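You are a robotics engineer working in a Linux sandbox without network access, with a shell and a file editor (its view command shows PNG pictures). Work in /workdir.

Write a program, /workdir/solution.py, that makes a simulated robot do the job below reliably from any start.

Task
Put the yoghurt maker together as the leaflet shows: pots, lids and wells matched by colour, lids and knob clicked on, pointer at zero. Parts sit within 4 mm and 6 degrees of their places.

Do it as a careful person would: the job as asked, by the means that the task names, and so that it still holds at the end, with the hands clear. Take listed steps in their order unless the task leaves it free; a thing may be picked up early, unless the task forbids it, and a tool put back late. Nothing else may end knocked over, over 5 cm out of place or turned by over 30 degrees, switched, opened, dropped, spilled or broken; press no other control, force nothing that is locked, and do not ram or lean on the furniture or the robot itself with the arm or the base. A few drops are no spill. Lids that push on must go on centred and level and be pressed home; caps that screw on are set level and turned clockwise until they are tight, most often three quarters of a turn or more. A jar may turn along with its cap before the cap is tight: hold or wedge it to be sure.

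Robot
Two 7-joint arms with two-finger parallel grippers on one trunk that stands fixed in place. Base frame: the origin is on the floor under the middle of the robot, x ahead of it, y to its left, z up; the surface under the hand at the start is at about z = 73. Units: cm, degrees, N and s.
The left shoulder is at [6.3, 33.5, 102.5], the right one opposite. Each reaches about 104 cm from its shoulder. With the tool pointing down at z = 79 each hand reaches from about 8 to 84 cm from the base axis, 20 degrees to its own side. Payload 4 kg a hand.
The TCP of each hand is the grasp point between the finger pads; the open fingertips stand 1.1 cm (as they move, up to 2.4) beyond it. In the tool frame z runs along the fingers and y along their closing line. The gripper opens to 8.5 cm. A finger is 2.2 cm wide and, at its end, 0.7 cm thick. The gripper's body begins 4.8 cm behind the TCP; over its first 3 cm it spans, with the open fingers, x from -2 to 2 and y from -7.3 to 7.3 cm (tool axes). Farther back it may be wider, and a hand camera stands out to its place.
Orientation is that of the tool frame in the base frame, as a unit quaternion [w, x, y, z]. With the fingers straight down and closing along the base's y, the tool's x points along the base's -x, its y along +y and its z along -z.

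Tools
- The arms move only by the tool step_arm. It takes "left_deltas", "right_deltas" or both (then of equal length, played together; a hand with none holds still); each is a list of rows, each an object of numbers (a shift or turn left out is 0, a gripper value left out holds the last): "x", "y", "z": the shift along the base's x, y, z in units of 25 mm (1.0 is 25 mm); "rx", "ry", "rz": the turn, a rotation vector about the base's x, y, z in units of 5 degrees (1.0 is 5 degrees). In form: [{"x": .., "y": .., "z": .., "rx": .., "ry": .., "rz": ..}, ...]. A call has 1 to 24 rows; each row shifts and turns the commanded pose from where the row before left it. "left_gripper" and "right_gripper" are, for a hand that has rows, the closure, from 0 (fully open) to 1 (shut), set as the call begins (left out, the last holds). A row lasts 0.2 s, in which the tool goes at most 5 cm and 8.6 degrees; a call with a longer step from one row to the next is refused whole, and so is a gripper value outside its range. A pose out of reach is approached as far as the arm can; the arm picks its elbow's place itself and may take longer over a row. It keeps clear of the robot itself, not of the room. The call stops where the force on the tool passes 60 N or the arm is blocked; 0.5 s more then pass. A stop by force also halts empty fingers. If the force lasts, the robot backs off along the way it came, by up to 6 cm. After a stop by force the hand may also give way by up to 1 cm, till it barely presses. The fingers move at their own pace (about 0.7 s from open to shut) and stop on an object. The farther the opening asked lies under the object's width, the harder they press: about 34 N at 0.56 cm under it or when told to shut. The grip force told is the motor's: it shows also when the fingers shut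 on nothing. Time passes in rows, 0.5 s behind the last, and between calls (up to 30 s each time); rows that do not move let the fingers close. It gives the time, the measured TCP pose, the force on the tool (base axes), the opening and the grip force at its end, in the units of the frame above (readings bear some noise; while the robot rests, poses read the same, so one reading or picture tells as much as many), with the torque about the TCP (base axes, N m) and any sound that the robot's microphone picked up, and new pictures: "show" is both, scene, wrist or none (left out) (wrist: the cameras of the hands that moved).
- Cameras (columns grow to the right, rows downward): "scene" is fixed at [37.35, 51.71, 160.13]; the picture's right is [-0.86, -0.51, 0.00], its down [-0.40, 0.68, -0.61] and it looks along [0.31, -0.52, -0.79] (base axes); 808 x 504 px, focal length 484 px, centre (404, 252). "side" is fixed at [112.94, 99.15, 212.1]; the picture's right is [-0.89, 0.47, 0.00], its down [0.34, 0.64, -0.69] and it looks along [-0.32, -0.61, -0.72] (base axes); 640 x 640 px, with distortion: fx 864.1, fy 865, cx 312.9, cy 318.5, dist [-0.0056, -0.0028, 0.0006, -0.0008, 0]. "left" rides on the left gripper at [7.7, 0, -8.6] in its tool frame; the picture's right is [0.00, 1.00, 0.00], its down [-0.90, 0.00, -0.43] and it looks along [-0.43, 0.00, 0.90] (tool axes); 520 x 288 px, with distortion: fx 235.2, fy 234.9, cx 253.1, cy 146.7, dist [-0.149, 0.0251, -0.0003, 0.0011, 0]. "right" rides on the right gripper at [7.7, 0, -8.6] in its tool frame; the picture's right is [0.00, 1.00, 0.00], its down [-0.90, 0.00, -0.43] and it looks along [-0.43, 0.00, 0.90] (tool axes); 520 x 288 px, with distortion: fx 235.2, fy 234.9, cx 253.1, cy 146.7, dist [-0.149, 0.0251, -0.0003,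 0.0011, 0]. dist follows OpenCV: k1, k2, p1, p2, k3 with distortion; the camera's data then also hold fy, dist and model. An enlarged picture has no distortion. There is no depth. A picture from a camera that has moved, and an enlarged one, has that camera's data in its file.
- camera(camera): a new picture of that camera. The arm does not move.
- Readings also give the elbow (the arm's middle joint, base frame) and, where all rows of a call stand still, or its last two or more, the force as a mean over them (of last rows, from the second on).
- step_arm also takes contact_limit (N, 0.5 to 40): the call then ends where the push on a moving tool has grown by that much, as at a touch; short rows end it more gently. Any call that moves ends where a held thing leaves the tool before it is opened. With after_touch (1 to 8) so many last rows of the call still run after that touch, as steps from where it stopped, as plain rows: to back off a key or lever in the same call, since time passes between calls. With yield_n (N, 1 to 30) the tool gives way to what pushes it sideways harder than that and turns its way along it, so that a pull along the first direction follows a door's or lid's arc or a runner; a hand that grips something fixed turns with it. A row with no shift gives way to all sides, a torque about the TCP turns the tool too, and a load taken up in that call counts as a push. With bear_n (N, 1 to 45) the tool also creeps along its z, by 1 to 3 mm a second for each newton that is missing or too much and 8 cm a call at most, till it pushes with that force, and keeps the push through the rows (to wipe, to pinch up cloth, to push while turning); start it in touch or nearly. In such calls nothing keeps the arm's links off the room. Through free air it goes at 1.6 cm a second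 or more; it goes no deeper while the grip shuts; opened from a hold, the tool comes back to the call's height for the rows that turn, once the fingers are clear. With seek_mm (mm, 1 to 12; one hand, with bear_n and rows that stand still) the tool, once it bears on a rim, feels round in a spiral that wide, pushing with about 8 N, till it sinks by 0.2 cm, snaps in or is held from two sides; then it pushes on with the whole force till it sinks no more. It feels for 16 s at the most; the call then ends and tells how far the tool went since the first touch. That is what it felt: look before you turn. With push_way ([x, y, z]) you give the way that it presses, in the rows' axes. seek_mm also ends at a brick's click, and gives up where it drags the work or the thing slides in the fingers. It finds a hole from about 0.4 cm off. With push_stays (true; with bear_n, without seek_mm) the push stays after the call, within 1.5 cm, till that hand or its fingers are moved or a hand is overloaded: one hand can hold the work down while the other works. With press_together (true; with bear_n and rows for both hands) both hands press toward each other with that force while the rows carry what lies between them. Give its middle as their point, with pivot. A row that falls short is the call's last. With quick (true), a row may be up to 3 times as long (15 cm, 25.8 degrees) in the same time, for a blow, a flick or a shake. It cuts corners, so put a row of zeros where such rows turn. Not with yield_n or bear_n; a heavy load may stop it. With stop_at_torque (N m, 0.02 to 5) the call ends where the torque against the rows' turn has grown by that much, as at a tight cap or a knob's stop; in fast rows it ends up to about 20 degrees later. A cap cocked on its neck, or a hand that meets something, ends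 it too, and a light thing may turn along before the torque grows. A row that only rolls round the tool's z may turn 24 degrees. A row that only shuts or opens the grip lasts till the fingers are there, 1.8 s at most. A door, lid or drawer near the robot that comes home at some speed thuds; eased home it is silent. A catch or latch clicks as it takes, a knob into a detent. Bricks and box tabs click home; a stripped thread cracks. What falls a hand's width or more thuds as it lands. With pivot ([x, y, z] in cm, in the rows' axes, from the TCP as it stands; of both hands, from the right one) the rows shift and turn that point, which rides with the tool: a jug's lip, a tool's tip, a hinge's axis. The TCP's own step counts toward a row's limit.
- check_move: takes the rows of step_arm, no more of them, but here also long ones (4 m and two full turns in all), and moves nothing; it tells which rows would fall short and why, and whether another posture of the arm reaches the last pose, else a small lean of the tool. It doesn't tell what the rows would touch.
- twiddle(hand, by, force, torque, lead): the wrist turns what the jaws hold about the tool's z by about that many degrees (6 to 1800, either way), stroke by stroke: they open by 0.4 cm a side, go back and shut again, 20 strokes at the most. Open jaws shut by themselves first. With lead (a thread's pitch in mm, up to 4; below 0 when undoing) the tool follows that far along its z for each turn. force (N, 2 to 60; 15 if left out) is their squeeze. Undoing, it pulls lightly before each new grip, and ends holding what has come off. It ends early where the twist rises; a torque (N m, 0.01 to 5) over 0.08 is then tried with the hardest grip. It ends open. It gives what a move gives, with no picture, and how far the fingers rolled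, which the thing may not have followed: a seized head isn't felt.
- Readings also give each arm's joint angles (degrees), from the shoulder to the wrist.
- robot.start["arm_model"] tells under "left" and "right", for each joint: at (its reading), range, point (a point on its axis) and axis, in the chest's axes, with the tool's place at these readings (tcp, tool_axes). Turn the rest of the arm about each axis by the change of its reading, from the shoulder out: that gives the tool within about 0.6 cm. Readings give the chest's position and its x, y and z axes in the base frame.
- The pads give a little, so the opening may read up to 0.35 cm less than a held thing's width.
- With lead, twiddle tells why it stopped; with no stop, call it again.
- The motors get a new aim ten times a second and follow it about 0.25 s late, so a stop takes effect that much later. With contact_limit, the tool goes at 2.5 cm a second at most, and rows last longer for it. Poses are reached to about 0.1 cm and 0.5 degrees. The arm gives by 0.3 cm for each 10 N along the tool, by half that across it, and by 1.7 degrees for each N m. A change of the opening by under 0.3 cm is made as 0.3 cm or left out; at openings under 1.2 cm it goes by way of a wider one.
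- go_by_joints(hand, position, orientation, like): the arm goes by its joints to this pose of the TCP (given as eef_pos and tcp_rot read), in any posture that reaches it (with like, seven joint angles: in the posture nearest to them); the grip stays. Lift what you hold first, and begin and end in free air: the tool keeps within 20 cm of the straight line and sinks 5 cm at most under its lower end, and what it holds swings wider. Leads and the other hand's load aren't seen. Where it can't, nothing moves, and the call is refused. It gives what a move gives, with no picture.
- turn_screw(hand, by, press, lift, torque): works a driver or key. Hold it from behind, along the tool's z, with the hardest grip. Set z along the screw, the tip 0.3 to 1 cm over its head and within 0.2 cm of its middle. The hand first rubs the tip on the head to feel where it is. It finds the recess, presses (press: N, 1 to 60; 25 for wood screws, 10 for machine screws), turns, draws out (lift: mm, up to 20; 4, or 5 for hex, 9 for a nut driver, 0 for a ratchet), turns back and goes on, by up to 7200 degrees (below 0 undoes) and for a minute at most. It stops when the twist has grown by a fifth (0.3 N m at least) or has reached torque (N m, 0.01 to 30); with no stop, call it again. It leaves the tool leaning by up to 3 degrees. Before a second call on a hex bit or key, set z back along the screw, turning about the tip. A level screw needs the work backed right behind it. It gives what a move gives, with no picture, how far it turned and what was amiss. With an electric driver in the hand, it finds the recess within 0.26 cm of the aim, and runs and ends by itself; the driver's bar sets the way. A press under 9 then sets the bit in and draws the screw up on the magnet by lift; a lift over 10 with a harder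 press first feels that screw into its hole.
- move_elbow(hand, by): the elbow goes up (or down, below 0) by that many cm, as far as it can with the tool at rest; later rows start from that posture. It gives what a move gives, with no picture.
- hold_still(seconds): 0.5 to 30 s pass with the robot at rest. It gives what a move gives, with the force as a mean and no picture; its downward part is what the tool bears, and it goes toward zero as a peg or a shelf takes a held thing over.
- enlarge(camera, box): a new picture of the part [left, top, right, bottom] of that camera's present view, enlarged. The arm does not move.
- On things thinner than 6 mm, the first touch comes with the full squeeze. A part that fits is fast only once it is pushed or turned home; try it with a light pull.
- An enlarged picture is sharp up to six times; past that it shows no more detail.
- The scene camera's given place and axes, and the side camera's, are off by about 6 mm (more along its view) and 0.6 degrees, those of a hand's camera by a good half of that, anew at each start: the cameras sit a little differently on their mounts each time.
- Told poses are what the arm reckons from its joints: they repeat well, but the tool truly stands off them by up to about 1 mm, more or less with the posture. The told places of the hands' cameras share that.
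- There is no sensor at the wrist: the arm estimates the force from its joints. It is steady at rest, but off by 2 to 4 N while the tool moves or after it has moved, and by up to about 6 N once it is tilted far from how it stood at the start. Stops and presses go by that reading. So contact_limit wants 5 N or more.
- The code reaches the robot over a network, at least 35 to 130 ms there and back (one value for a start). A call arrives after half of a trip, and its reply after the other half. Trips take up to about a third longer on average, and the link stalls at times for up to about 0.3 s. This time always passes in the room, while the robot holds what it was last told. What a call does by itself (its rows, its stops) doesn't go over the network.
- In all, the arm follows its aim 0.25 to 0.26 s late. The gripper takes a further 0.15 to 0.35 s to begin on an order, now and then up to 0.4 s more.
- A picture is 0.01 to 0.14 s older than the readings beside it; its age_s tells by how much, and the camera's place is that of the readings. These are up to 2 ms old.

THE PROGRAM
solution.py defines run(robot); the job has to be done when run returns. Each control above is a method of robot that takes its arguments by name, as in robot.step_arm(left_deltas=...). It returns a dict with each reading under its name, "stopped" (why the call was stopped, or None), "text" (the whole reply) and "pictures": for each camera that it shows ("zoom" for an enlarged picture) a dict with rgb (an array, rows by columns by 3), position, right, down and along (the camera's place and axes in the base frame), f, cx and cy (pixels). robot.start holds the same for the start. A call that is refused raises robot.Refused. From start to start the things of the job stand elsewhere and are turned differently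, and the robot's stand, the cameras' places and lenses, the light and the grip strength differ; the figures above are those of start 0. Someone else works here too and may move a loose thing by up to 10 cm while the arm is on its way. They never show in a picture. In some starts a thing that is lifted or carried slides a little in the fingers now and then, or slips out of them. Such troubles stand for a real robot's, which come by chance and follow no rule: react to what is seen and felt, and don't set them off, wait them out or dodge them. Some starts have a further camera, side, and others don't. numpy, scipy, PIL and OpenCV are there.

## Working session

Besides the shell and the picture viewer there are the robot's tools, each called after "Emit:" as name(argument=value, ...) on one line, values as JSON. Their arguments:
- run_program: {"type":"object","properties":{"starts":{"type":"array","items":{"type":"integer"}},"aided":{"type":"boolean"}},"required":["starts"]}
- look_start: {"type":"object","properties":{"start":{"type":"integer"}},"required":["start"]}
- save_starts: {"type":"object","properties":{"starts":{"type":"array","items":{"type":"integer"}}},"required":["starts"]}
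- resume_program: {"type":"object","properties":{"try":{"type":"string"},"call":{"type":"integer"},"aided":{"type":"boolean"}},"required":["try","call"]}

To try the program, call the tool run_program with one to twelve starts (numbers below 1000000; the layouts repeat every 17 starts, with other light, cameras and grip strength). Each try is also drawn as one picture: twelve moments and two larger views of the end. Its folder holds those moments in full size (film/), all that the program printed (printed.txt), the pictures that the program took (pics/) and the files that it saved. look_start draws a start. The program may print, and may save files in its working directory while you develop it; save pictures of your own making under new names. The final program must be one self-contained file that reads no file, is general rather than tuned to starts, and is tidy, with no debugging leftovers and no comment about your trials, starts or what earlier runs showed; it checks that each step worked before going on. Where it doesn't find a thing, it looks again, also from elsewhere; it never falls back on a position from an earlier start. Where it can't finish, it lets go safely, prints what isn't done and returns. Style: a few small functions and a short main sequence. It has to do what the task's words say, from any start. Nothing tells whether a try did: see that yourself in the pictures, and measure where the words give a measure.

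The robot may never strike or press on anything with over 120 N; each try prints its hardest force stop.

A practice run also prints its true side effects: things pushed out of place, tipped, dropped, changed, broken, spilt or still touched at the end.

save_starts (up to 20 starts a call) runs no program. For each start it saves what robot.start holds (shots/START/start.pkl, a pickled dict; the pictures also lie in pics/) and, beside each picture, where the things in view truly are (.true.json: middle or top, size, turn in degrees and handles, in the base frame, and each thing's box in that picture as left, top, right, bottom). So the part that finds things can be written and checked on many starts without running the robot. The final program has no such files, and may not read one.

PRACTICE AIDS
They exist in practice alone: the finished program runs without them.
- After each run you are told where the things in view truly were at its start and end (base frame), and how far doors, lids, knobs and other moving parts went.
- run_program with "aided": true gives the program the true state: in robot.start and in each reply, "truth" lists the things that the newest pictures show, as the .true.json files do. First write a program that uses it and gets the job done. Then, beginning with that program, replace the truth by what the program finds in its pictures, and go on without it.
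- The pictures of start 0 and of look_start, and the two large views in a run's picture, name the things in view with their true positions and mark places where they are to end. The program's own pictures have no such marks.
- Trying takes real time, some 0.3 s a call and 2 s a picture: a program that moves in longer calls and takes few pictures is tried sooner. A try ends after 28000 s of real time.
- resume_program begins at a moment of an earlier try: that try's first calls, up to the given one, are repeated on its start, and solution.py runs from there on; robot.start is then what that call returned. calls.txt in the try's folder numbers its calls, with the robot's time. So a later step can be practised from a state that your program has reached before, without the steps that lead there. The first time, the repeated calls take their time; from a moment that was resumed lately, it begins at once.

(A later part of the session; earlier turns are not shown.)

```bash
cd /workdir; cat src/a_head.py src/b_see.py
```

```text
"""Puts the yoghurt maker together: pots and lids row by row, then the timer knob, then the clear cover.

Lengths are cm and angles degrees. A pose is a 4 x 4 matrix in the robot's base frame. A part's own z runs from its
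foot to its top, and the knob's own x runs along its pointer. The maker's own frame lies in the middle of its tray.
"""
import collections
import contextlib
import itertools

import cv2
import numpy as np
from scipy import ndimage, spatial
from scipy.spatial.transform import Rotation

UP = np.array([0.0, 0.0, 1.0])
FLIP = np.diag([1.0, -1, -1, 1])
TABLE, BOARD, TRAY, CLEAR = 73.0, 74.5, 79.0, 86.5
# In the maker's own frame: its board, deck and tray as boxes, the table's near edge, the wall and the leaflet's foot.
BLOCKS = np.array([[(-19.9, -43, -20), (13.1, 43, BOARD - TRAY)], [(-14.1, -13.3, -20), (9.5, 13.3, -1.9)],
                   [(-8.2, -12, -20), (8.2, 12, 0)]])
EDGE, WALL, LEAFLET = -24.0, -63.0, (15.0, -11.0)
WELLS = {'green': (3.9, -8, 0), 'yellow': (3.9, 0, 0), 'red': (3.9, 8, 0),
         'purple': (-3.9, -8, 0), 'orange': (-3.9, 0, 0), 'blue': (-3.9, 8, 0)}
WELL_RIM, SHAFT = 3.15, (-11.5, -7.5, 0)
# The range of hues and the least saturation.
PAINTS = {'red': (-15, 17, .45), 'orange': (17, 34, .54), 'yellow': (35, 66, .4),
          'green': (66, 135, .27), 'blue': (195, 252, .24), 'purple': (258, 345, .22)}


class Setback(Exception):
    """A step didn't work out; the part is to be looked for and tried again."""


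# ---------------------------------------------------------------- geometry

def unit(v):
    return v / np.maximum(np.linalg.norm(v, axis=-1, keepdims=True), 1e-9)


def angle(a, b):
    return np.degrees(np.arccos(np.clip(np.sum(unit(a) * unit(b), -1), -1, 1)))


def heading(degrees):
    a = np.radians(degrees)
    return np.stack([np.cos(a), np.sin(a), 0 * a], -1)


def bearing(v):
    return np.degrees(np.arctan2(v[..., 1], v[..., 0]))


def wrap(degrees):
    return (degrees + 180) % 360 - 180


def turn(degrees):
    return Rotation.from_rotvec(degrees, degrees=True).as_matrix()


def swing(a, b):
    """The least rotation that takes direction a to direction b."""
    return turn(unit(np.cross(a, b) + [1e-8, 0, 0]) * angle(a, b))


def pose(position=(0, 0, 0), axes=np.eye(3)):
    T = np.eye(4)
    T[:3, :3], T[:3, 3] = axes, position
    return T


def apply(T, points):
    return points @ T[:3, :3].T + T[:3, 3]


def local(T, points):
    return (points - T[:3, 3]) @ T[:3, :3]


def raised(T, height):
    return pose(height * UP) @ T


def spin(degrees):
    return pose(axes=turn(degrees * UP))


def spins(step):
    return np.array([spin(degrees) for degrees in range(0, 360, step)])


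def lattice(*axes):
    return np.stack(np.meshgrid(*axes, indexing='ij'), -1).reshape(-1, len(axes))


def box_distance(points, box):
    beyond = np.abs(points - box.mean(0)) - (box[1] - box[0]) / 2
    return np.linalg.norm(np.maximum(beyond, 0), axis=-1)


def score(candidate):
    return candidate[0]


def finger_reach(width):
    """How far the fingertips stand beyond the TCP."""
    return np.interp(width, [3, 5.7, 7.5, 8.5], [2.4, 1.95, 1.5, 1.1])


def hand_boxes(width):
    """The hand as boxes (two opposite corners each) in the tool frame; the first six are the fingers."""
    tip, gap = finger_reach(width), width / 2
    finger = [((-1.1, gap, tip - .7), (1.1, gap + .7, tip)), ((-1.1, gap, tip - 4), (1.1, gap + 1.35, tip - .7)),
              ((-1.5, gap, -9.4), (1.5, gap + 3.2, tip - 4.2))]
    body = [((-2, -7, -9.4), (2, 7, -7)), ((-2, -4.3, -10), (2, 4.3, -4.8)), ((-3.6, -3.6, -32), (3.6, 3.6, -10)),
            ((-5.5, -1.5, -12), (-3, 1.5, -8.5)), ((3.5, -1.4, -12.5), (9.8, 1.4, -8.5)),
            ((3.5, -5, -16.6), (7.7, 5, -14))]
    return np.array([np.array(box) * [1, side, 1] for box in finger for side in (1, -1)] + body)


# ---------------------------------------------------------------- seeing

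# What a fit may change: each row is a shift and a turn in the thing's own axes.
FREE = np.eye(6)
FLAT, AXIAL, SHIFTS, TURNS = FREE[[0, 1, 5]], FREE[:5], FREE[:3], FREE[3:]
GRID = lattice(np.arange(20, 95, .5), np.arange(-75, 75, .5), [0]).reshape(150, 300, 3)


def likeness(rgb, paint):
    """How much each pixel looks like the paint; 'any' keeps all three colours, for edges of any kind."""
    hue, saturation, value = cv2.split(cv2.cvtColor(rgb, cv2.COLOR_RGB2HSV))
    if paint in PAINTS:
        first, last, least = PAINTS[paint]
        glare = np.clip((value - .8) / .15, 0, 1)  # overexposure yellows and pales a colour
        inside = (last - first) / 2 - np.abs(wrap(hue - 7 * glare - (first + last) / 2))
        return np.clip(.5 + inside / 4, 0, 1) * np.clip(.5 + (saturation * (1 + .4 * glare) - least) / .14, 0, 1)
    if paint == 'slate':
        blueness = (rgb[..., 2] - rgb[..., :2].max(2)) / (value + .1)
        return np.clip([.4 + 8 * blueness, (.55 - saturation) * 10, (.85 - value) * 5], 0, 1).prod(0)
    return {'white': 5 * rgb.min(2), 'dark': 1 - rgb.min(2), 'any': 5 * rgb}[paint]


class View:
    """A picture of a hand camera, with the place that it was taken from."""

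    def __init__(self, arm, picture):
        self.arm, self.picture, self.maps = arm, picture, {}
        axes = np.stack([picture[key] for key in ('right', 'down', 'along')], 1)
        self.told = pose(picture['position'], Rotation.from_matrix(axes).as_matrix())
        fingers = np.zeros(picture['rgb'].shape[:2], np.uint8)
        for box in hand_boxes(arm.width)[:6]:
            corners = self.project(apply(arm.pose, lattice(*box.T)))
            cv2.fillConvexPoly(fingers, cv2.convexHull(np.clip(corners, -5000, 5000).astype(np.int32)), 1)
        self.hidden = cv2.dilate(fingers, np.ones((7, 7))) > 0

    @property
    def pose(self):
        return self.told @ self.arm.mount

    def project(self, points):
        p, seen = self.picture, local(self.pose, points)
        x, y = np.moveaxis(seen[..., :2] / np.maximum(seen[..., 2:], .1), -1, 0)
        k1, k2, p1, p2, k3 = p.get('dist', np.zeros(5))
        r2 = x * x + y * y
        scale = 1 + r2 * (k1 + r2 * (k2 + r2 * k3))
        x, y = x * scale + 2 * p1 * x * y + p2 * (r2 + 2 * x * x), y * scale + p1 * (r2 + 2 * y * y) + 2 * p2 * x * y
        return np.stack([p['f'] * x + p['cx'], p.get('fy', p['f']) * y + p['cy']], -1) - .5

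    def sample(self, paint, points):
        """The likeness to the paint at these points; nan where they are out of sight."""
        key = (paint, *self.arm.white)
        if key not in self.maps:
            rgb = cv2.GaussianBlur((self.picture['rgb'] / 255 / self.arm.white).astype(np.float32), (0, 0), .7)
            self.maps[key] = likeness(rgb, paint).astype(np.float32)
            self.maps[key][self.hidden] = np.nan
        shape = points.shape[:-1] + self.maps[key].shape[2:]
        if not len(points):
            return np.zeros(shape)
        at = self.project(points).astype(np.float32).reshape(len(points), -1, 2)
        return cv2.remap(self.maps[key], at, None, cv2.INTER_LINEAR, borderValue=(np.nan,) * 3).reshape(shape)


def mean_seen(values, axis=0, doubt=.5):
    return np.nansum(values, axis) / (np.isfinite(values).sum(axis) + doubt)


def pixel_size(views, T):
    return np.median([np.linalg.norm(view.pose[:3, 3] - T[:3, 3]) / view.picture['f'] for view in views])


def overhead(views, paint, z):
    """The paint as if seen from above on a plane at this height."""
    return mean_seen(np.array([view.sample(paint, GRID + z * UP) for view in views]))


def across(T, eye, points, tangents, outward):
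    """Outline points given in a thing's own frame, and their outward normals as seen from the eye."""
    normals = unit(np.cross(tangents, points - local(T, eye)))
    return apply(T, points), normals * np.sign(np.sum(normals * outward, 1))[:, None] @ T[:3, :3].T


def rings(radius, centres):
    """The outline of level rings, as a function of the pose and the eye; a radius below 0 makes it face inward."""
    radial = np.tile(heading(np.arange(0, 360, 15.0)), (len(centres), 1))
    points = np.repeat(centres, 24, 0) + radius * radial
    return lambda T, eye: across(T, eye, points, np.cross(UP, radial), radial)


def find_edges(view, paint, points, normals, reach):
    """Looks across the expected outline; gives the points in sight, how far off the edge lies and how clear it is."""
    offsets = np.linspace(-1.5, 1.5, 31) * reach
    profile = view.sample(paint, points[:, None] + offsets[:, None] * normals[:, None])
    step = np.array([1, 2, 3, 3, 2, 0, -2, -3, -3, -2, -1]) / 11
    drop = ndimage.correlate1d(profile, step, axis=1, mode='nearest')
    drop = np.linalg.norm(drop, axis=2) if drop.ndim > 2 else drop
    seen, drop = np.isfinite(drop[:, 15]), np.nan_to_num(drop)
    best = 5 + np.argmax((drop * (1 - .4 * (offsets / reach) ** 2))[:, 5:-5], 1)
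    before, peak, after = (drop[np.arange(len(best)), best + k] for k in (-1, 0, 1))
    shift = np.clip((after - before) / np.maximum(4 * peak - 2 * before - 2 * after, 1e-6), -.5, .5)
    return points[seen], normals[seen], (offsets[best] + shift * reach / 10)[seen], np.clip(peak, 0, 1)[seen]


def nudge(T, step):
    """The pose shifted and turned (by radians) in its own axes."""
    return T @ pose(step[:3], Rotation.from_rotvec(step[3:]).as_matrix())


def slopes(T, points, normals):
    normals = normals @ T[:3, :3]
    return np.hstack([normals, np.cross(local(T, points), normals)])


def basis_in(T, shifts, turns=()):
    """A basis for fit from directions in the base frame."""
    return np.array([[*way @ T[:3, :3], 0, 0, 0] for way in shifts] + [[0, 0, 0, *way @ T[:3, :3]] for way in turns])


def fit(T, outline, paint, views, reaches, basis, calibrate=False):
    """Moves a pose within the basis till its outline lies on the pictures' edges; gives the match (0 to 1) and it."""
    for reach in reaches:
        found = []
        for view in views:
            points, normals, offset, clear = find_edges(view, paint, *outline(T, view.pose[:3, 3]), reach)
            rows = np.hstack([slopes(T, points, normals) @ basis.T, -calibrate * slopes(view.pose, points, normals)])
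            found.append((rows, offset, clear))
        rows, offset, clear = map(np.concatenate, zip(*found))
        if len(rows) < 12:
            return 0.0, T
        step = np.zeros(rows.shape[1])
        for scale in (1, .5, .3, .3):
            weighted = rows.T * (clear / (1 + ((offset - rows @ step) / (scale * reach)) ** 2)) ** 2
            step = np.linalg.solve(weighted @ rows + .1 * np.eye(len(step)), weighted @ offset)
        T = nudge(T, step[:-6] @ basis)
        views[0].arm.mount = nudge(views[0].arm.mount, step[-6:])
    return float(np.mean(clear * (np.abs(offset - rows @ step) < reach / 2))), T


def fit_wells(maker, views, calibrate=False):
    outline = rings(WELL_RIM, list(WELLS.values()))
    return fit(maker, outline, 'dark', views, (1, .8, .6, .4, .3, .2, .2, .2), FLAT, calibrate)


def find_maker(views):
    """Searches the pictures for the six coloured wells; gives the maker's pose."""
    ring = np.abs(np.hypot(*np.mgrid[-9:10, -9:10]) / 2 - 2.75) < .5
    kernel = ring / ring.sum() - ~ring / (~ring).sum()
    ringed = {paint: np.maximum(cv2.filter2D(overhead(views, paint, TRAY), -1, kernel), 0) ** .5 for paint in WELLS}
    best = (0, 0, 0)
    for yaw in range(-180, 180, 4):
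        match = np.mean([np.roll(ringed[paint], np.round(-2 * turn(yaw * UP) @ well)[:2].astype(int), (0, 1))
                         for paint, well in WELLS.items()], 0)
        best = max(best, (match.max(), match.argmax(), yaw))
    if best[0] < .2:
        raise Setback('the maker is not in sight')
    return fit_wells(pose(GRID.reshape(-1, 3)[best[1]] + TRAY * UP) @ spin(best[2]), views)[1]


def calibrate(arm, maker, views):
    """Learns from the tray how the arm's camera sits and tints; gives the maker's pose."""
    match, maker = fit_wells(maker, views, calibrate=True)
    if match < .06:
        arm.mount = np.eye(4)
        raise Setback('the wells are not clearly seen')
    blank = apply(maker, lattice([-.5, 0, .5], np.arange(-10, 10.1, .5), [0]))
    colours = np.vstack([cv2.remap(view.picture['rgb'], view.project(blank).astype(np.float32)[None], None, 1)[0]
                         for view in views])
    colours = colours[(colours.min(1) > 60) & (colours.max(1) < 250)]
    if len(colours) > 30:
        arm.white = np.median(colours / colours.mean(1, keepdims=True), 0)
    return maker
```

```bash
cd /workdir; cat src/c_parts.py
```

```text
# ---------------------------------------------------------------- the parts

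class Part:
    """A round part: pose is where it was last seen, seat is its place in the maker's frame."""
    radius = half = foot = bevel = shoulder = 0  # half its height, and how far under its middle it stands
    symmetry, snaps, hollow, leeway = 15, False, False, .55

    def __init__(self, paint, seat, under=None):
        self.paint, self.seat, self.under, self.opening = paint, seat, under, 2 * self.radius + 1.4
        self.name = (paint + ' ') * (paint in PAINTS) + type(self).__name__.lower()
        self.pose, self.clicked, self.done = None, False, False

    def lowest(self, centre, axis):
        return centre[..., 2] - self.half * np.abs(axis[..., 2]) - self.radius * np.hypot(axis[..., 0], axis[..., 1])

    def distance(self, points):
        """How far the points are from the part and from the room under it."""
        points = local(self.pose, np.maximum(points, [-np.inf, -np.inf, self.pose[2, 3]]))
        aside, along = np.hypot(points[..., 0], points[..., 1]) - self.radius, np.abs(points[..., 2]) - self.half
        return np.hypot(np.maximum(aside, 0), np.maximum(along, 0))

    def grip(self, slant):
        """The tool's pose in the part's frame, with the fingers closing along y and slanting from the part's axis."""
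        axes = turn([0, slant, 0]) @ FLIP[:3, :3]
        sin, end = np.sin(np.radians(slant)), 1 if abs(slant) < 100 else -1
        if self.hollow:
            level, aside, beyond = 1.4, 0, 1.8
        elif abs(sin) > .8:
            level, aside, beyond = 0, 0, 1.0
        else:
            aside, beyond = np.clip(1.4 * sin, -.7, .7), 0
            level = .3 - self.half + (1.1 - abs(aside)) * abs(sin)
        return pose(end * level * UP - axes @ [end * aside, 0, finger_reach(2 * self.radius) - beyond], axes)

    def outline(self, T, eye, painted=False):
        """The edges that the eye sees, or only those where the paint ends."""
        radial, spot = heading(np.arange(0, 360, 7.5)), local(T, eye)
        near, pieces = radial @ spot > self.radius, []
        for end in (1, -1):
            facing, mouth = end * spot[2] > self.half, painted and self.hollow and end > 0
            arc = radial[near if mouth or not facing else ~near | (not painted)]
            points = arc * (self.radius - self.bevel) + end * self.half * UP
            pieces.append((points, np.cross(UP, arc), 0 * arc + UP if mouth else arc))
        if self.hollow and not painted:
            arc = radial[near]
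            pieces.append((arc * (self.radius - self.bevel / 2) + self.shoulder * UP, np.cross(UP, arc), arc))
        if near.any():
            aside = np.degrees(np.arccos(self.radius / np.hypot(*spot[:2])))
            levels = np.tile(np.linspace(-.85, .85, int(5 * self.half)) * self.half, 2)[:, None]
            sides = np.repeat(heading(bearing(spot) + np.array([aside, -aside])), len(levels) // 2, 0)
            radii = self.radius - self.bevel * (levels > self.shoulder)
            pieces.append((sides * radii + levels * UP, 0 * sides + UP, sides))
        return across(T, eye, *map(np.vstack, zip(*pieces)))

    def overlap(self, centres, axes, views):
        """For each centre and axis: how well the part's painted shape covers that paint in the pictures, 0 to 1."""
        window = lattice(*[np.linspace(-1.7, 1.7, 16) * self.radius] * 2, [0])
        both, either = np.zeros((len(centres), len(axes))), 20
        for view in views:
            facing = swing(UP, view.pose[:3, 3] - centres.mean(0))
            paint = view.sample(self.paint, centres[:, None] + window @ facing.T)
            tilted = axes @ facing
            way, cos = heading(bearing(tilted)), tilted[:, 2:]
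            along, aside, end = way @ window.T, np.cross(UP, way) @ window.T, self.half * np.sqrt(np.abs(1 - cos ** 2))
            bulge = np.sqrt(np.maximum(self.radius ** 2 - aside ** 2, 0))
            shape = (bulge > 0) & (np.abs(along) < end + np.abs(cos) * bulge)
            if self.hollow:
                shape &= np.abs(along - end) > cos * bulge
            shape, seen, paint = shape.T.astype(np.float32), np.isfinite(paint), np.nan_to_num(paint)
            both, either = both + paint @ shape, either + paint @ (1 - shape) + seen @ shape
        return both / either

    def fit_edges(self, T, views, basis):
        reaches = np.maximum([.5, .4, .3, .25, .2, .15, .15], 2.5 * pixel_size(views, T))
        return fit(T, self.outline, 'any', views, reaches, basis)

    def refine(self, T, views, basis=AXIAL):
        """Fits the outline, first to the paint and then to any edge; gives a score from 0 to 1 and the pose."""
        _, T = fit(T, lambda T, eye: self.outline(T, eye, True), self.paint, views,
                   np.array([.4, .3, .25, .2]) * self.radius, basis if self.paint in PAINTS else basis[:3])
        match, T = self.fit_edges(T, views, basis)
        return match * np.sqrt(self.overlap(T[None, :3, 3], T[None, :3, 2], views).item()), T

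    def search(self, views, region):
        """The poses in which the part may lie within this region of the grid, each with its score."""
        seen = overhead(views, self.paint, BOARD + self.half)
        patch = ndimage.gaussian_filter(seen, 1.2 * self.radius) - ndimage.gaussian_filter(seen, 4 * self.radius)
        peaks = (patch == ndimage.maximum_filter(patch, 9)) & (patch > .02) & region
        return self.search_near(views, GRID[peaks][np.argsort(-patch[peaks])[:6]])

    def search_near(self, views, spots):
        around = heading(np.arange(0, 360, 30))
        axes = unit(np.vstack([UP, -UP, around, around[::2] + 2 * UP, around[1::2] + .8 * UP]))
        shifts, guesses = lattice(*[np.linspace(-1, 1, 7) * self.radius] * 2, np.arange(TABLE + .7, 84, .75)), []
        for spot in spots:
            centres = spot * [1, 1, 0] + shifts
            near = [view for view in views if np.isfinite(view.sample(self.paint, centres[::20])).any()]
            scores = self.overlap(centres, axes, near) * (self.lowest(centres[:, None], axes) > TABLE - .5)
            for rank, axis in enumerate([0, *np.argsort(-scores.max(0))[:6]] if near else []):
                T = pose(centres[scores[:, axis].argmax()], swing(UP, axes[axis]))
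                guesses.append((scores[:, axis].max() - .04 * rank, T, near))
        found = [self.refine(T, near) for _, T, near in sorted(guesses, key=score, reverse=True)[:8]]
        return [(match, T if T[2, 2] > 0 or self.hollow else T @ FLIP) for match, T in found]

    def measure(self, views):
        """The score and the exact pose from close pictures of the place where the part was seen."""
        match, T = self.refine(self.pose, views)
        match, T = max([(match + .03, T), *self.search_near(views, [self.pose[:3, 3]])], key=score)
        if self.hollow:
            match, T = max((match, T), self.refine(T @ FLIP, views), key=score)
        if angle(T[:3, 2], UP) < 10:
            T = self.refine(pose(T[:3, 3], swing(T[:3, 2], UP) @ T[:3, :3]), views, SHIFTS)[1]
            for level in (TABLE, BOARD):
                if abs(T[2, 3] - self.foot - level) < .4:
                    T[2, 3] = level + self.foot
        return match, T

    def in_hand(self, view, T, tool):
        """The pose of the held part, which was T unless the picture shows that it has slid in the fingers."""
        x, y, z = tool[:3, :3].T
        still = fit(T, self.outline, 'any', [view], (.15, .15), basis_in(T, (x, z), (y,)))
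        guesses = [pose(along * z + aside * x) @ T @ pose(axes=turn(tilt * y @ T[:3, :3]))
                   for along, aside, tilt in itertools.product((0, .8), (-.4, .4), (0, -15, 15))]
        slid = max((self.fit_edges(guess, [view], basis_in(guess, (x, z), (y,))) for guess in guesses), key=score)
        return slid[1] if slid[0] > still[0] + .15 else T


class Pot(Part):
    radius, half, foot, bevel, shoulder, hollow = 2.63, 3.4, 3.4, .23, 2.15, True

    def fit_edges(self, T, views, basis):
        """Where the mouth is in sight, the inner edge of its white rim is the surest guide."""
        found = [super().fit_edges(T, views, basis)]
        if pixel_size(views, T) < .08 and all(angle(local(T, view.pose[:3, 3]), UP) < 55 for view in views):
            rim = rings(-2.21, [self.half * UP])
            found.append(fit(T, rim, 'white', views, (1, .7, .5, .3, .2, .15, .15), basis))
        return max(found, key=score)


class Lid(Part):
    radius, half, foot, snaps = 2.85, .7, .7, True


class Knob(Part):
    radius, half, foot, snaps, symmetry = 1.5, .9, .9, True, 360

    def pointer(self, T, views):
        """How clearly the white pointer shows on the top, and the pose spun till its x runs along the pointer."""
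        def light(T, points):
            return np.array([view.sample('white', apply(T, points + (self.half + .05) * UP)) / 5 for view in views])

        views = [view for view in views if angle(local(T, view.pose[:3, 3]), UP) < 76]
        if not views:
            return .13, T
        along, aside = np.linspace(.35, 1.15, 9), np.linspace(-.45, .45, 31)
        spokes = mean_seen(light(T, heading(np.arange(0, 360, 3.0))[:, None] * along[:, None]), (0, 2), 1e-3)
        T = T @ spin(3 * ndimage.uniform_filter1d(spokes, 7, mode='wrap').argmax())
        bar = np.nan_to_num(light(T, lattice(along, aside, [0]))).reshape(-1, 9, 31)
        bar = np.maximum(bar - (np.median(bar, 2, keepdims=True) + bar.max(2, keepdims=True)) / 2, 1e-6)
        slope = np.polyfit(along, np.mean(bar @ aside / bar.sum(2), 0), 1)[0]
        return spokes.max() - np.median(spokes), T @ spin(np.degrees(np.arctan(slope)))

    def measure(self, views):
        match, T = super().measure(views)
        return match, max(self.pointer(T, views), self.pointer(T @ FLIP, views), key=score)[1]

    def in_hand(self, view, T, tool):
        T = super().in_hand(view, T, tool)
        clear, turned = self.pointer(T, [view])
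        return turned if clear > .08 and angle(turned[:3, 0], T[:3, 0]) > 8 else T


class Cover(Part):
    """The clear cover counts as its white handle, with the shell hanging under it."""
    radius, half, foot, symmetry, leeway = 1.6, .8, 9.6, 180, .3
    shell = np.array([[-8.75, -12.65, -9.6], [8.75, 12.65, -1.1]])

    def lowest(self, centre, axis):
        return centre[..., 2] - self.foot - 1

    def distance(self, points):
        return np.minimum(super().distance(points), box_distance(local(self.pose, points), self.shell))

    def shell_outline(self, T, eye):
        corners = np.array([(1, 1), (-1, 1), (-1, -1), (1, -1)]) * (self.shell[1, :2] - .1)
        sides = np.roll(corners, -1, 0) - corners
        ring = (corners + np.linspace(.15, .85, 16)[:, None, None] * sides).reshape(-1, 2)
        points = np.vstack([np.c_[ring, np.full(64, z)] for z in self.shell[:, 2] - [.2, .65]])
        return across(T, eye, points, np.tile(np.c_[sides, np.zeros(4)], (32, 1)), points * [1, 1, 0])

    def refine(self, T, views, basis=SHIFTS):
        white, T = fit(T, rings(self.radius, [self.half * UP]), self.paint, views, (1, .8, .6, .4, .3), basis)
        match, T = self.fit_edges(T, views, basis)
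        return np.sqrt(white * match), T

    def align(self, T, views):
        """Turns the pose about the handle till the shell's edges match."""
        guesses = [fit(T @ spin(yaw), self.shell_outline, 'any', views, (.8, .4), FREE[5:]) for yaw in range(0, 180, 8)]
        return fit(max(guesses, key=score)[1], self.shell_outline, 'any', views, (.8, .6, .4, .3, .3), TURNS)[1]

    def search(self, views, region):
        """Looks for a white disc that all pictures show in the same place."""
        radius, guesses = np.hypot(*np.mgrid[-5:6, -5:6]) / 2, []
        disc, ring = np.uint8(radius < 1.1), np.uint8(np.abs(radius - 2.4) < .3)
        for z in np.arange(TABLE + self.foot + .4, 91, .7):
            lights = [view.sample(self.paint, GRID + z * UP) for view in views]
            contrasts = [cv2.erode(np.nan_to_num(light, nan=9), disc) - cv2.dilate(np.nan_to_num(light), ring) + 0 * light
                         for light in lights]
            contrast = mean_seen(np.clip(contrasts, 0, .7), doubt=1.5) * region
            guesses.append((contrast.max(), pose(GRID.reshape(-1, 3)[contrast.argmax()] + (z - self.half) * UP)))
        found = [self.refine(T, views) for contrast, T in sorted(guesses, key=score)[-3:] if contrast > .05]
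        return [(match, self.align(T, views)) for match, T in sorted(found, key=score)[-1:]]

    def measure(self, views):
        match, T = self.refine(self.pose, views)
        near = np.linalg.norm((GRID - self.pose[:3, 3])[..., :2], axis=-1) < 12
        match, T = max([(match + .05, self.align(T, views)), *self.search(views, near)], key=score)
        if angle(T[:3, 2], UP) < 2.5:
            T = pose(T[:3, 3], swing(T[:3, 2], UP) @ T[:3, :3])
        return match, self.refine(T, views)[1]

    def in_hand(self, view, T, tool):
        return T


def leaflet_order():
    parts = []
    for row in (list(WELLS)[:3], list(WELLS)[3:]):
        pots = [Pot(paint, pose(WELLS[paint] + 1.5 * UP)) for paint in row]
        parts += pots + [Lid(pot.paint, raised(pot.seat, 3), under=pot) for pot in pots]
    return parts + [Knob('slate', pose(SHAFT - .9 * UP) @ spin(90)), Cover('white', pose(7.7 * UP))]
```

```bash
cd /workdir; cat src/d_arm.py src/e_plan.py
```

```text
# ---------------------------------------------------------------- moving

def frame(lean, yaw):
    """Tool axes with the fingers down and the camera toward yaw, then leant by a level vector of degrees."""
    return turn(np.cross(lean, UP)) @ turn(yaw * UP) @ FLIP[:3, :3]


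def lean_and_yaw(T):
    lean = unit(T[:3, 2] * [1, 1, 0]) * angle(T[:3, 2], -UP)
    return lean, bearing(turn(np.cross(UP, lean)) @ T[:3, 0])


class Arm:
    """One arm with its camera; part is what it holds, and held is that part's pose in the tool frame."""

    def __init__(self, robot, name):
        self.robot, self.name = robot, name
        model = robot.start['arm_model'][name]
        joints = np.array([*model['point'], model['tcp']])
        self.shoulder = robot.start['chest position'] + joints[1]
        self.links = np.linalg.norm(np.diff(joints[1::2], axis=0), axis=1)
        self.roll_sign = np.sign(np.dot(model['axis'][6], joints[6] - joints[7]))
        self.home = pose((45, 1.25 * self.shoulder[1], 103), frame(0 * UP, 0))
        self.mount, self.white, self.part, self.held = np.eye(4), np.ones(3), None, None
        self.read(robot.start)
        self.first_pose, self.first_view = self.pose, View(self, robot.start['pictures'][name])

    def read(self, reply):
        axes = Rotation.from_quat(np.roll(reply[self.name + '_tcp_rot'], -1)).as_matrix()
        self.pose, self.width = pose(reply[self.name + '_eef_pos'], axes), reply[self.name + '_grip_width']
        self.joints, self.elbow = reply[self.name + '_joint angles'], reply[self.name + '_elbow'] - self.shoulder
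        self.heard = ' '.join(line for line in reply['text'].splitlines() if line.startswith('heard'))

    def step(self, rows=({},), **options):
        """One call of step_arm; gives why it stopped, or None."""
        reply = self.robot.step_arm(**{self.name + '_deltas': list(rows)}, **options)
        self.read(reply)
        if self.part and self.width < 2 * self.part.radius - .8:
            self.part = None
            raise Setback('it slipped out of the fingers')
        if self.part and ('snap' in self.heard or 'pop' in self.heard):
            self.part.clicked = self.heard.rfind('snap') > self.heard.rfind('pop')
        return reply['stopped']

    def grip(self, opening):
        self.part = None
        self.step(**{self.name + '_gripper': float(np.clip(1 - opening / 8.5, 0, 1))})

    def wrist(self, tools):
        return tools[..., :3, 3] - self.links[2] * tools[..., :3, 2] - self.shoulder

    def move(self, goal, stride=4.5, **options):
        """Goes straight to the goal, rolling the way round that the last joint allows; tells if it was stopped."""
        (lean, yaw), (goal_lean, goal_yaw) = lean_and_yaw(self.pose), lean_and_yaw(goal)
        now, neutral = bearing(self.wrist(self.pose)) + self.roll_sign * self.joints[6], bearing(self.wrist(goal))
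        yaw, goal_yaw = now + wrap(yaw - now), neutral + wrap(goal_yaw - neutral)
        shift, swung = (goal - self.pose)[:3, 3], np.linalg.norm(goal_lean - lean) + abs(goal_yaw - yaw)
        count = 1 + int(max(np.linalg.norm(shift) / stride, swung / 8))
        path = list(map(frame, np.linspace(lean, goal_lean, count + 1), np.linspace(yaw, goal_yaw, count + 1)))
        turns = [Rotation.from_matrix(b @ a.T).as_rotvec(degrees=True) for a, b in zip(path, path[1:])]
        rows = [dict(zip(('x', 'y', 'z', 'rx', 'ry', 'rz'), np.r_[shift / count / 2.5, t / 5].tolist())) for t in turns]
        return any(self.step((rows + [{}])[first:first + 24], **options) for first in range(0, count, 24))

    def miss(self, goal):
        """How far the tool is from the goal, with 6 degrees counting as 1 cm."""
        gap = np.linalg.inv(goal) @ self.pose
        return max(np.linalg.norm(gap[:3, 3]), np.degrees(Rotation.from_matrix(gap[:3, :3]).magnitude()) / 6)

    def settle(self, goal, within=.1):
        for _ in range(3):
            if self.miss(goal) > within:
                self.move(goal)
        if self.miss(goal) > within + .5:
            raise Setback(f'the {self.name} arm fell short')

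    def lower(self, goal, force=8):
        """Goes slowly to the goal; tells whether it met that force on the way."""
        return self.move(goal, stride=.5, contact_limit=force)

    def aloft(self, T):
        """The pose raised till the hand and its load pass over everything on the table."""
        lowest = apply(T, np.vstack([lattice(*box.T) for box in hand_boxes(0)]))[:, 2].min()
        if self.part:
            load = T @ self.held
            lowest = min(lowest, self.part.lowest(load[:3, 3], load[:3, 2]))
        return raised(T, max(CLEAR - lowest, 0))

    def rise(self):
        if self.miss(self.aloft(self.pose)) > .5:
            self.move(self.aloft(self.pose), stride=2.5)

    def travel(self, goal, within=1.0):
        """Rises, then goes over everything to the place above the goal, and brings a sagging elbow up again."""
        self.rise()
        self.settle(self.aloft(goal), within)
        if abs(self.elbow @ unit(np.cross(UP, self.wrist(self.pose)))) > 11:
            self.read(self.robot.move_elbow(hand=self.name, by=20))

    def look(self, target=None, size=0):
        """A picture of the hand's camera; with a target, enlarged to this many cm around it."""
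        if target is None:
            return View(self, self.robot.camera(camera=self.name)['pictures'][self.name])
        lens, target = self.first_view, apply(self.first_pose, local(self.pose, target))
        half = lens.picture['f'] * size / local(lens.pose, target)[2]
        limit = np.array(lens.picture['rgb'].shape[1::-1])
        centre = np.clip(lens.project(target), 0, limit)
        box = np.r_[np.maximum(centre - half, 0), np.minimum(centre + half, limit)]
        return View(self, self.robot.enlarge(camera=self.name, box=box.tolist())['pictures']['zoom'])

    def strain(self, tools):
        """A cost for how awkward each tool pose is for the arm with its elbow up; infinite where it is out of reach."""
        wrist, (upper, fore, _), (x, _, z) = self.wrist(tools), self.links, tools[:, :3, :3].transpose(2, 0, 1)
        near, way = np.linalg.norm(wrist, axis=1, keepdims=True), unit(wrist)
        far = np.maximum(near[:, 0], np.linalg.norm(wrist + np.maximum(CLEAR + 4 - tools[:, 2, 3:], 0) * UP, axis=1))
        along = (upper ** 2 - fore ** 2 + near ** 2) / (2 * near)
        elbow = way * along + unit(UP - way * way[:, 2:]) * np.sqrt(np.maximum(upper ** 2 - along ** 2, 0))
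        bend, outward = angle(wrist - elbow, z), np.sum(elbow * unit(wrist * [1, 1, 0]), 1)
        roll = np.abs(wrap(bearing(x + (z - UP) * x[:, 2:] / (1 - z[:, 2:] + 1e-9)) - bearing(wrist)))
        excess = np.array([(far - upper - fore + 13) / 11.5, (42 - near[:, 0]) / 12, (bend - 90) / 24, (30 - bend) / 30,
                           roll / 155, (22 - self.shoulder[0] - wrist[:, 0]) / 10, (10 - outward) / 10])
        cost = 5 * np.sum(np.maximum(excess, 0) ** 3, 0) + (angle(z, -UP) / 25) ** 2
        return np.where(excess.max(0) < 1, cost, np.inf)


# ---------------------------------------------------------------- planning

def hand_points(part):
    """Points on the hand's surface, with the fingers both shut on the part and opened around it."""
    boxes, points = [*hand_boxes(2 * part.radius)[:2], *hand_boxes(part.opening)], []
    for box, spacing in zip(boxes, [.8] * 4 + [1.2] * 2 + [2.2] * 9):
        inside = lattice(*[np.linspace(a, b, 2 + int(abs(b - a) / spacing)) for a, b in box.T])
        points.append(inside[np.isclose(inside[:, None], box).any((1, 2))])
    return np.vstack(points)


def square_up(T, closing):
    """The part's pose spun about its axis till its y runs along this closing line."""
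    return T @ spin(bearing(closing @ T[:3, :3]) - 90)


class Bench:
    """What is known of the table; doubt grows with each setback and varies the plans."""

    def __init__(self, robot):
        self.arms, self.parts = [Arm(robot, 'right'), Arm(robot, 'left')], leaflet_order()
        self.maker, self.busy, self.doubt, self.random = None, None, 0, np.random.default_rng(0)

    def use(self, arm):
        """Gets the other arm out of this one's way."""
        for other in self.arms:
            if other is not arm and other.miss(other.home) > 3:
                other.travel(other.home, 3)
        self.busy = arm

    def gaps(self, points, but):
        """How far the points are from the table, the wall, the leaflet, the maker and each part but one."""
        around = local(self.maker, points)
        x, y, z = np.moveaxis(around, -1, 0)
        leaflet = np.maximum(.9 * (LEAFLET[0] + .5 * (z + TRAY - TABLE) - x), LEAFLET[1] - y)
        low, high = points.reshape(-1, 3).min(0) - 18, points.reshape(-1, 3).max(0) + 18
        others = [part for part in self.parts if part is not but and part.pose is not None
                  and np.all((low < part.pose[:3, 3]) & (part.pose[:3, 3] < high))]
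        return np.array([points[..., 2] - TABLE, y - WALL, np.maximum(leaflet, .5 + leaflet / 8),
                         *[box_distance(around, block) for block in BLOCKS], *[part.distance(points) for part in others]])

    def cost(self, arm, tools, part):
        """A cost for each tool pose, from the arm's strain and the hand's clearance; infinite where it can't be."""
        cost = arm.strain(tools) + self.random.uniform(0, self.doubt, len(tools)) + 1.5 * (arm is not self.busy)
        within = np.isfinite(cost)
        if within.any():
            points = hand_points(part) @ tools[within, :3, :3].transpose(0, 2, 1) + tools[within, None, :3, 3]
            gaps = self.gaps(points, part).min(2)
            cost[within] += np.where(gaps.min(0) > .1, 8 * np.exp(-gaps / .35).sum(0), np.inf)
        return cost

    def seats(self, part):
        """The poses in which the part is rightly seated."""
        return self.maker @ part.seat @ spins(part.symmetry)

    def free_spots(self, part, size):
        """Some flat spots with this much room around them, and their costs."""
        spots = lattice(np.arange(-16, 24, 2.0), np.arange(WALL + 10, -WALL - 8, 2.0), [BOARD - TRAY])
        on_board = box_distance(spots, BLOCKS[0] + [(4, 4, 0), (-4, -4, 0)]) == 0
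        flat = on_board | (box_distance(spots, BLOCKS[0]) > size)
        spots = apply(self.maker, spots - (BOARD - TABLE) * ~on_board[:, None] * UP)[flat]
        room = np.delete(self.gaps(spots + 2 * UP, part), [0, 3], 0).min(0) - size
        costs = 4 / (1 + np.abs(room)) + .04 * np.linalg.norm(spots - self.maker[:3, 3], axis=1)
        spread = []
        for cost, spot in sorted(zip(costs[room > .5], spots[room > .5]), key=score):
            if all(np.linalg.norm(spot - other) > 8 for _, other in spread):
                spread.append((cost, spot))
        return spread[:8]

    def rests(self, part):
        """Poses in which the part can be set down, upright or lying handy for the next grip, and their costs."""
        spots = list(itertools.product(self.free_spots(part, 15.5 if isinstance(part, Cover) else 4), spins(30)))
        poses = np.array([pose(spot) @ yaw for (_, spot), yaw in spots]).reshape(-1, 4, 4)
        costs, upright = np.array([cost for (cost, _), _ in spots]), raised(poses, part.foot)
        if isinstance(part, (Cover, Lid)):
            return upright, costs
        lying = raised(poses, part.radius) @ pose(axes=turn([0, 90, 0]))
        handy = np.min([self.cost(arm, lying @ part.grip(-45) @ roll, part)
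                        for arm, roll in itertools.product(self.arms, spins(180))], 0)
        lying_costs = costs + 22 + np.minimum(handy, 30)
        return np.vstack([upright, lying, lying @ spin(180)]), np.r_[costs, lying_costs, lying_costs]

    def plan_grip(self, part):
        """The arm and the tool pose to pick the part with, and whether that grip can seat it too."""
        level = square_up(part.pose, np.cross(UP, part.pose[:3, 2]) + [0, 1e-6, 0])
        turns, picks, plans = np.linalg.inv(part.pose) @ level @ spins(15), [], []
        for arm, slant in itertools.product(self.arms, range(-150, 151, 10)):
            grips = turns @ part.grip(slant)
            tools = part.pose @ grips
            fair = (np.abs(tools[:, 2, 1]) < .06) & (tools[:, 2, 2] < -.55)
            costs = np.full(len(tools), np.inf)
            costs[fair] = self.cost(arm, tools[fair], part)
            if np.isfinite(costs).any():
                picks.append((costs.min(), arm, slant, tools[costs.argmin()]))
            if np.isfinite(costs).any() and abs(slant) <= 50:
                seating = self.cost(arm, self.maker @ part.seat @ grips, part) + (slant / 15) ** 2
                costs += np.tile(seating.reshape(-1, part.symmetry // 15).min(0), 360 // part.symmetry)
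                plans.append((costs.min(), arm, tools[costs.argmin()], True))
        detour = 20 if angle(part.pose[:3, 2], UP) < 10 else 6
        rests, rest_costs = self.rests(part)
        for cost, arm, slant, tool in sorted(picks, key=score):
            if len(rests) and cost + detour + 5 < min(map(score, plans), default=np.inf):
                resting = self.cost(arm, rests @ part.grip(slant), part) + rest_costs
                plans.append((cost + detour + resting.min(), arm, tool, False))
        if not np.isfinite(min(map(score, plans), default=np.inf)):
            raise Setback('the fingers find no room around it')
        return min(plans, key=score)[1:]

    def plan_place(self, arm, poses, costs=0):
        """The tool pose that puts the held part into the one of these poses that suits the arm best."""
        tools = poses @ np.linalg.inv(arm.held)
        costs = costs + self.cost(arm, tools, arm.part)
        if not np.isfinite(costs).any():
            raise Setback('the hand finds no room to put it')
        return tools[costs.argmin()]

    def plan_looks(self, part):
        """An arm and two tool poses that see the part from different sides."""
        centre, distance, plans = part.pose[:3, 3], 24 if isinstance(part, Cover) else 16, []
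        for arm in self.arms:
            out = bearing(centre - arm.shoulder)
            leans = lattice(np.arange(-20, 56, 7.5), np.arange(-30, 31, 7.5), [0]) @ turn(out * UP).T
            tools = np.array([arm.aloft(pose(centre - distance * R[:, 2], R)) for R in (frame(v, out) for v in leans)])
            costs = .5 * self.cost(arm, tools, part) + .5 * (arm is not self.busy)
            rays = unit((tools @ np.linalg.inv(arm.first_pose) @ arm.first_view.pose)[:, :3, 3] - centre)
            one, two = rays[:, None], rays[None]
            pairs = costs[:, None] + costs + ((angle(one, two) - 50) / 6) ** 2 + (angle(one + two, UP) / 10) ** 2
            pairs -= 10 * np.abs((one - two) @ (part.pose[:3, 2] * [1, 1, 0]))
            plans.append((pairs.min(), arm, tools[list(np.unravel_index(pairs.argmin(), pairs.shape))]))
        if not np.isfinite(min(map(score, plans))):
            raise Setback('it is out of reach')
        return min(plans, key=score)[1:]
```

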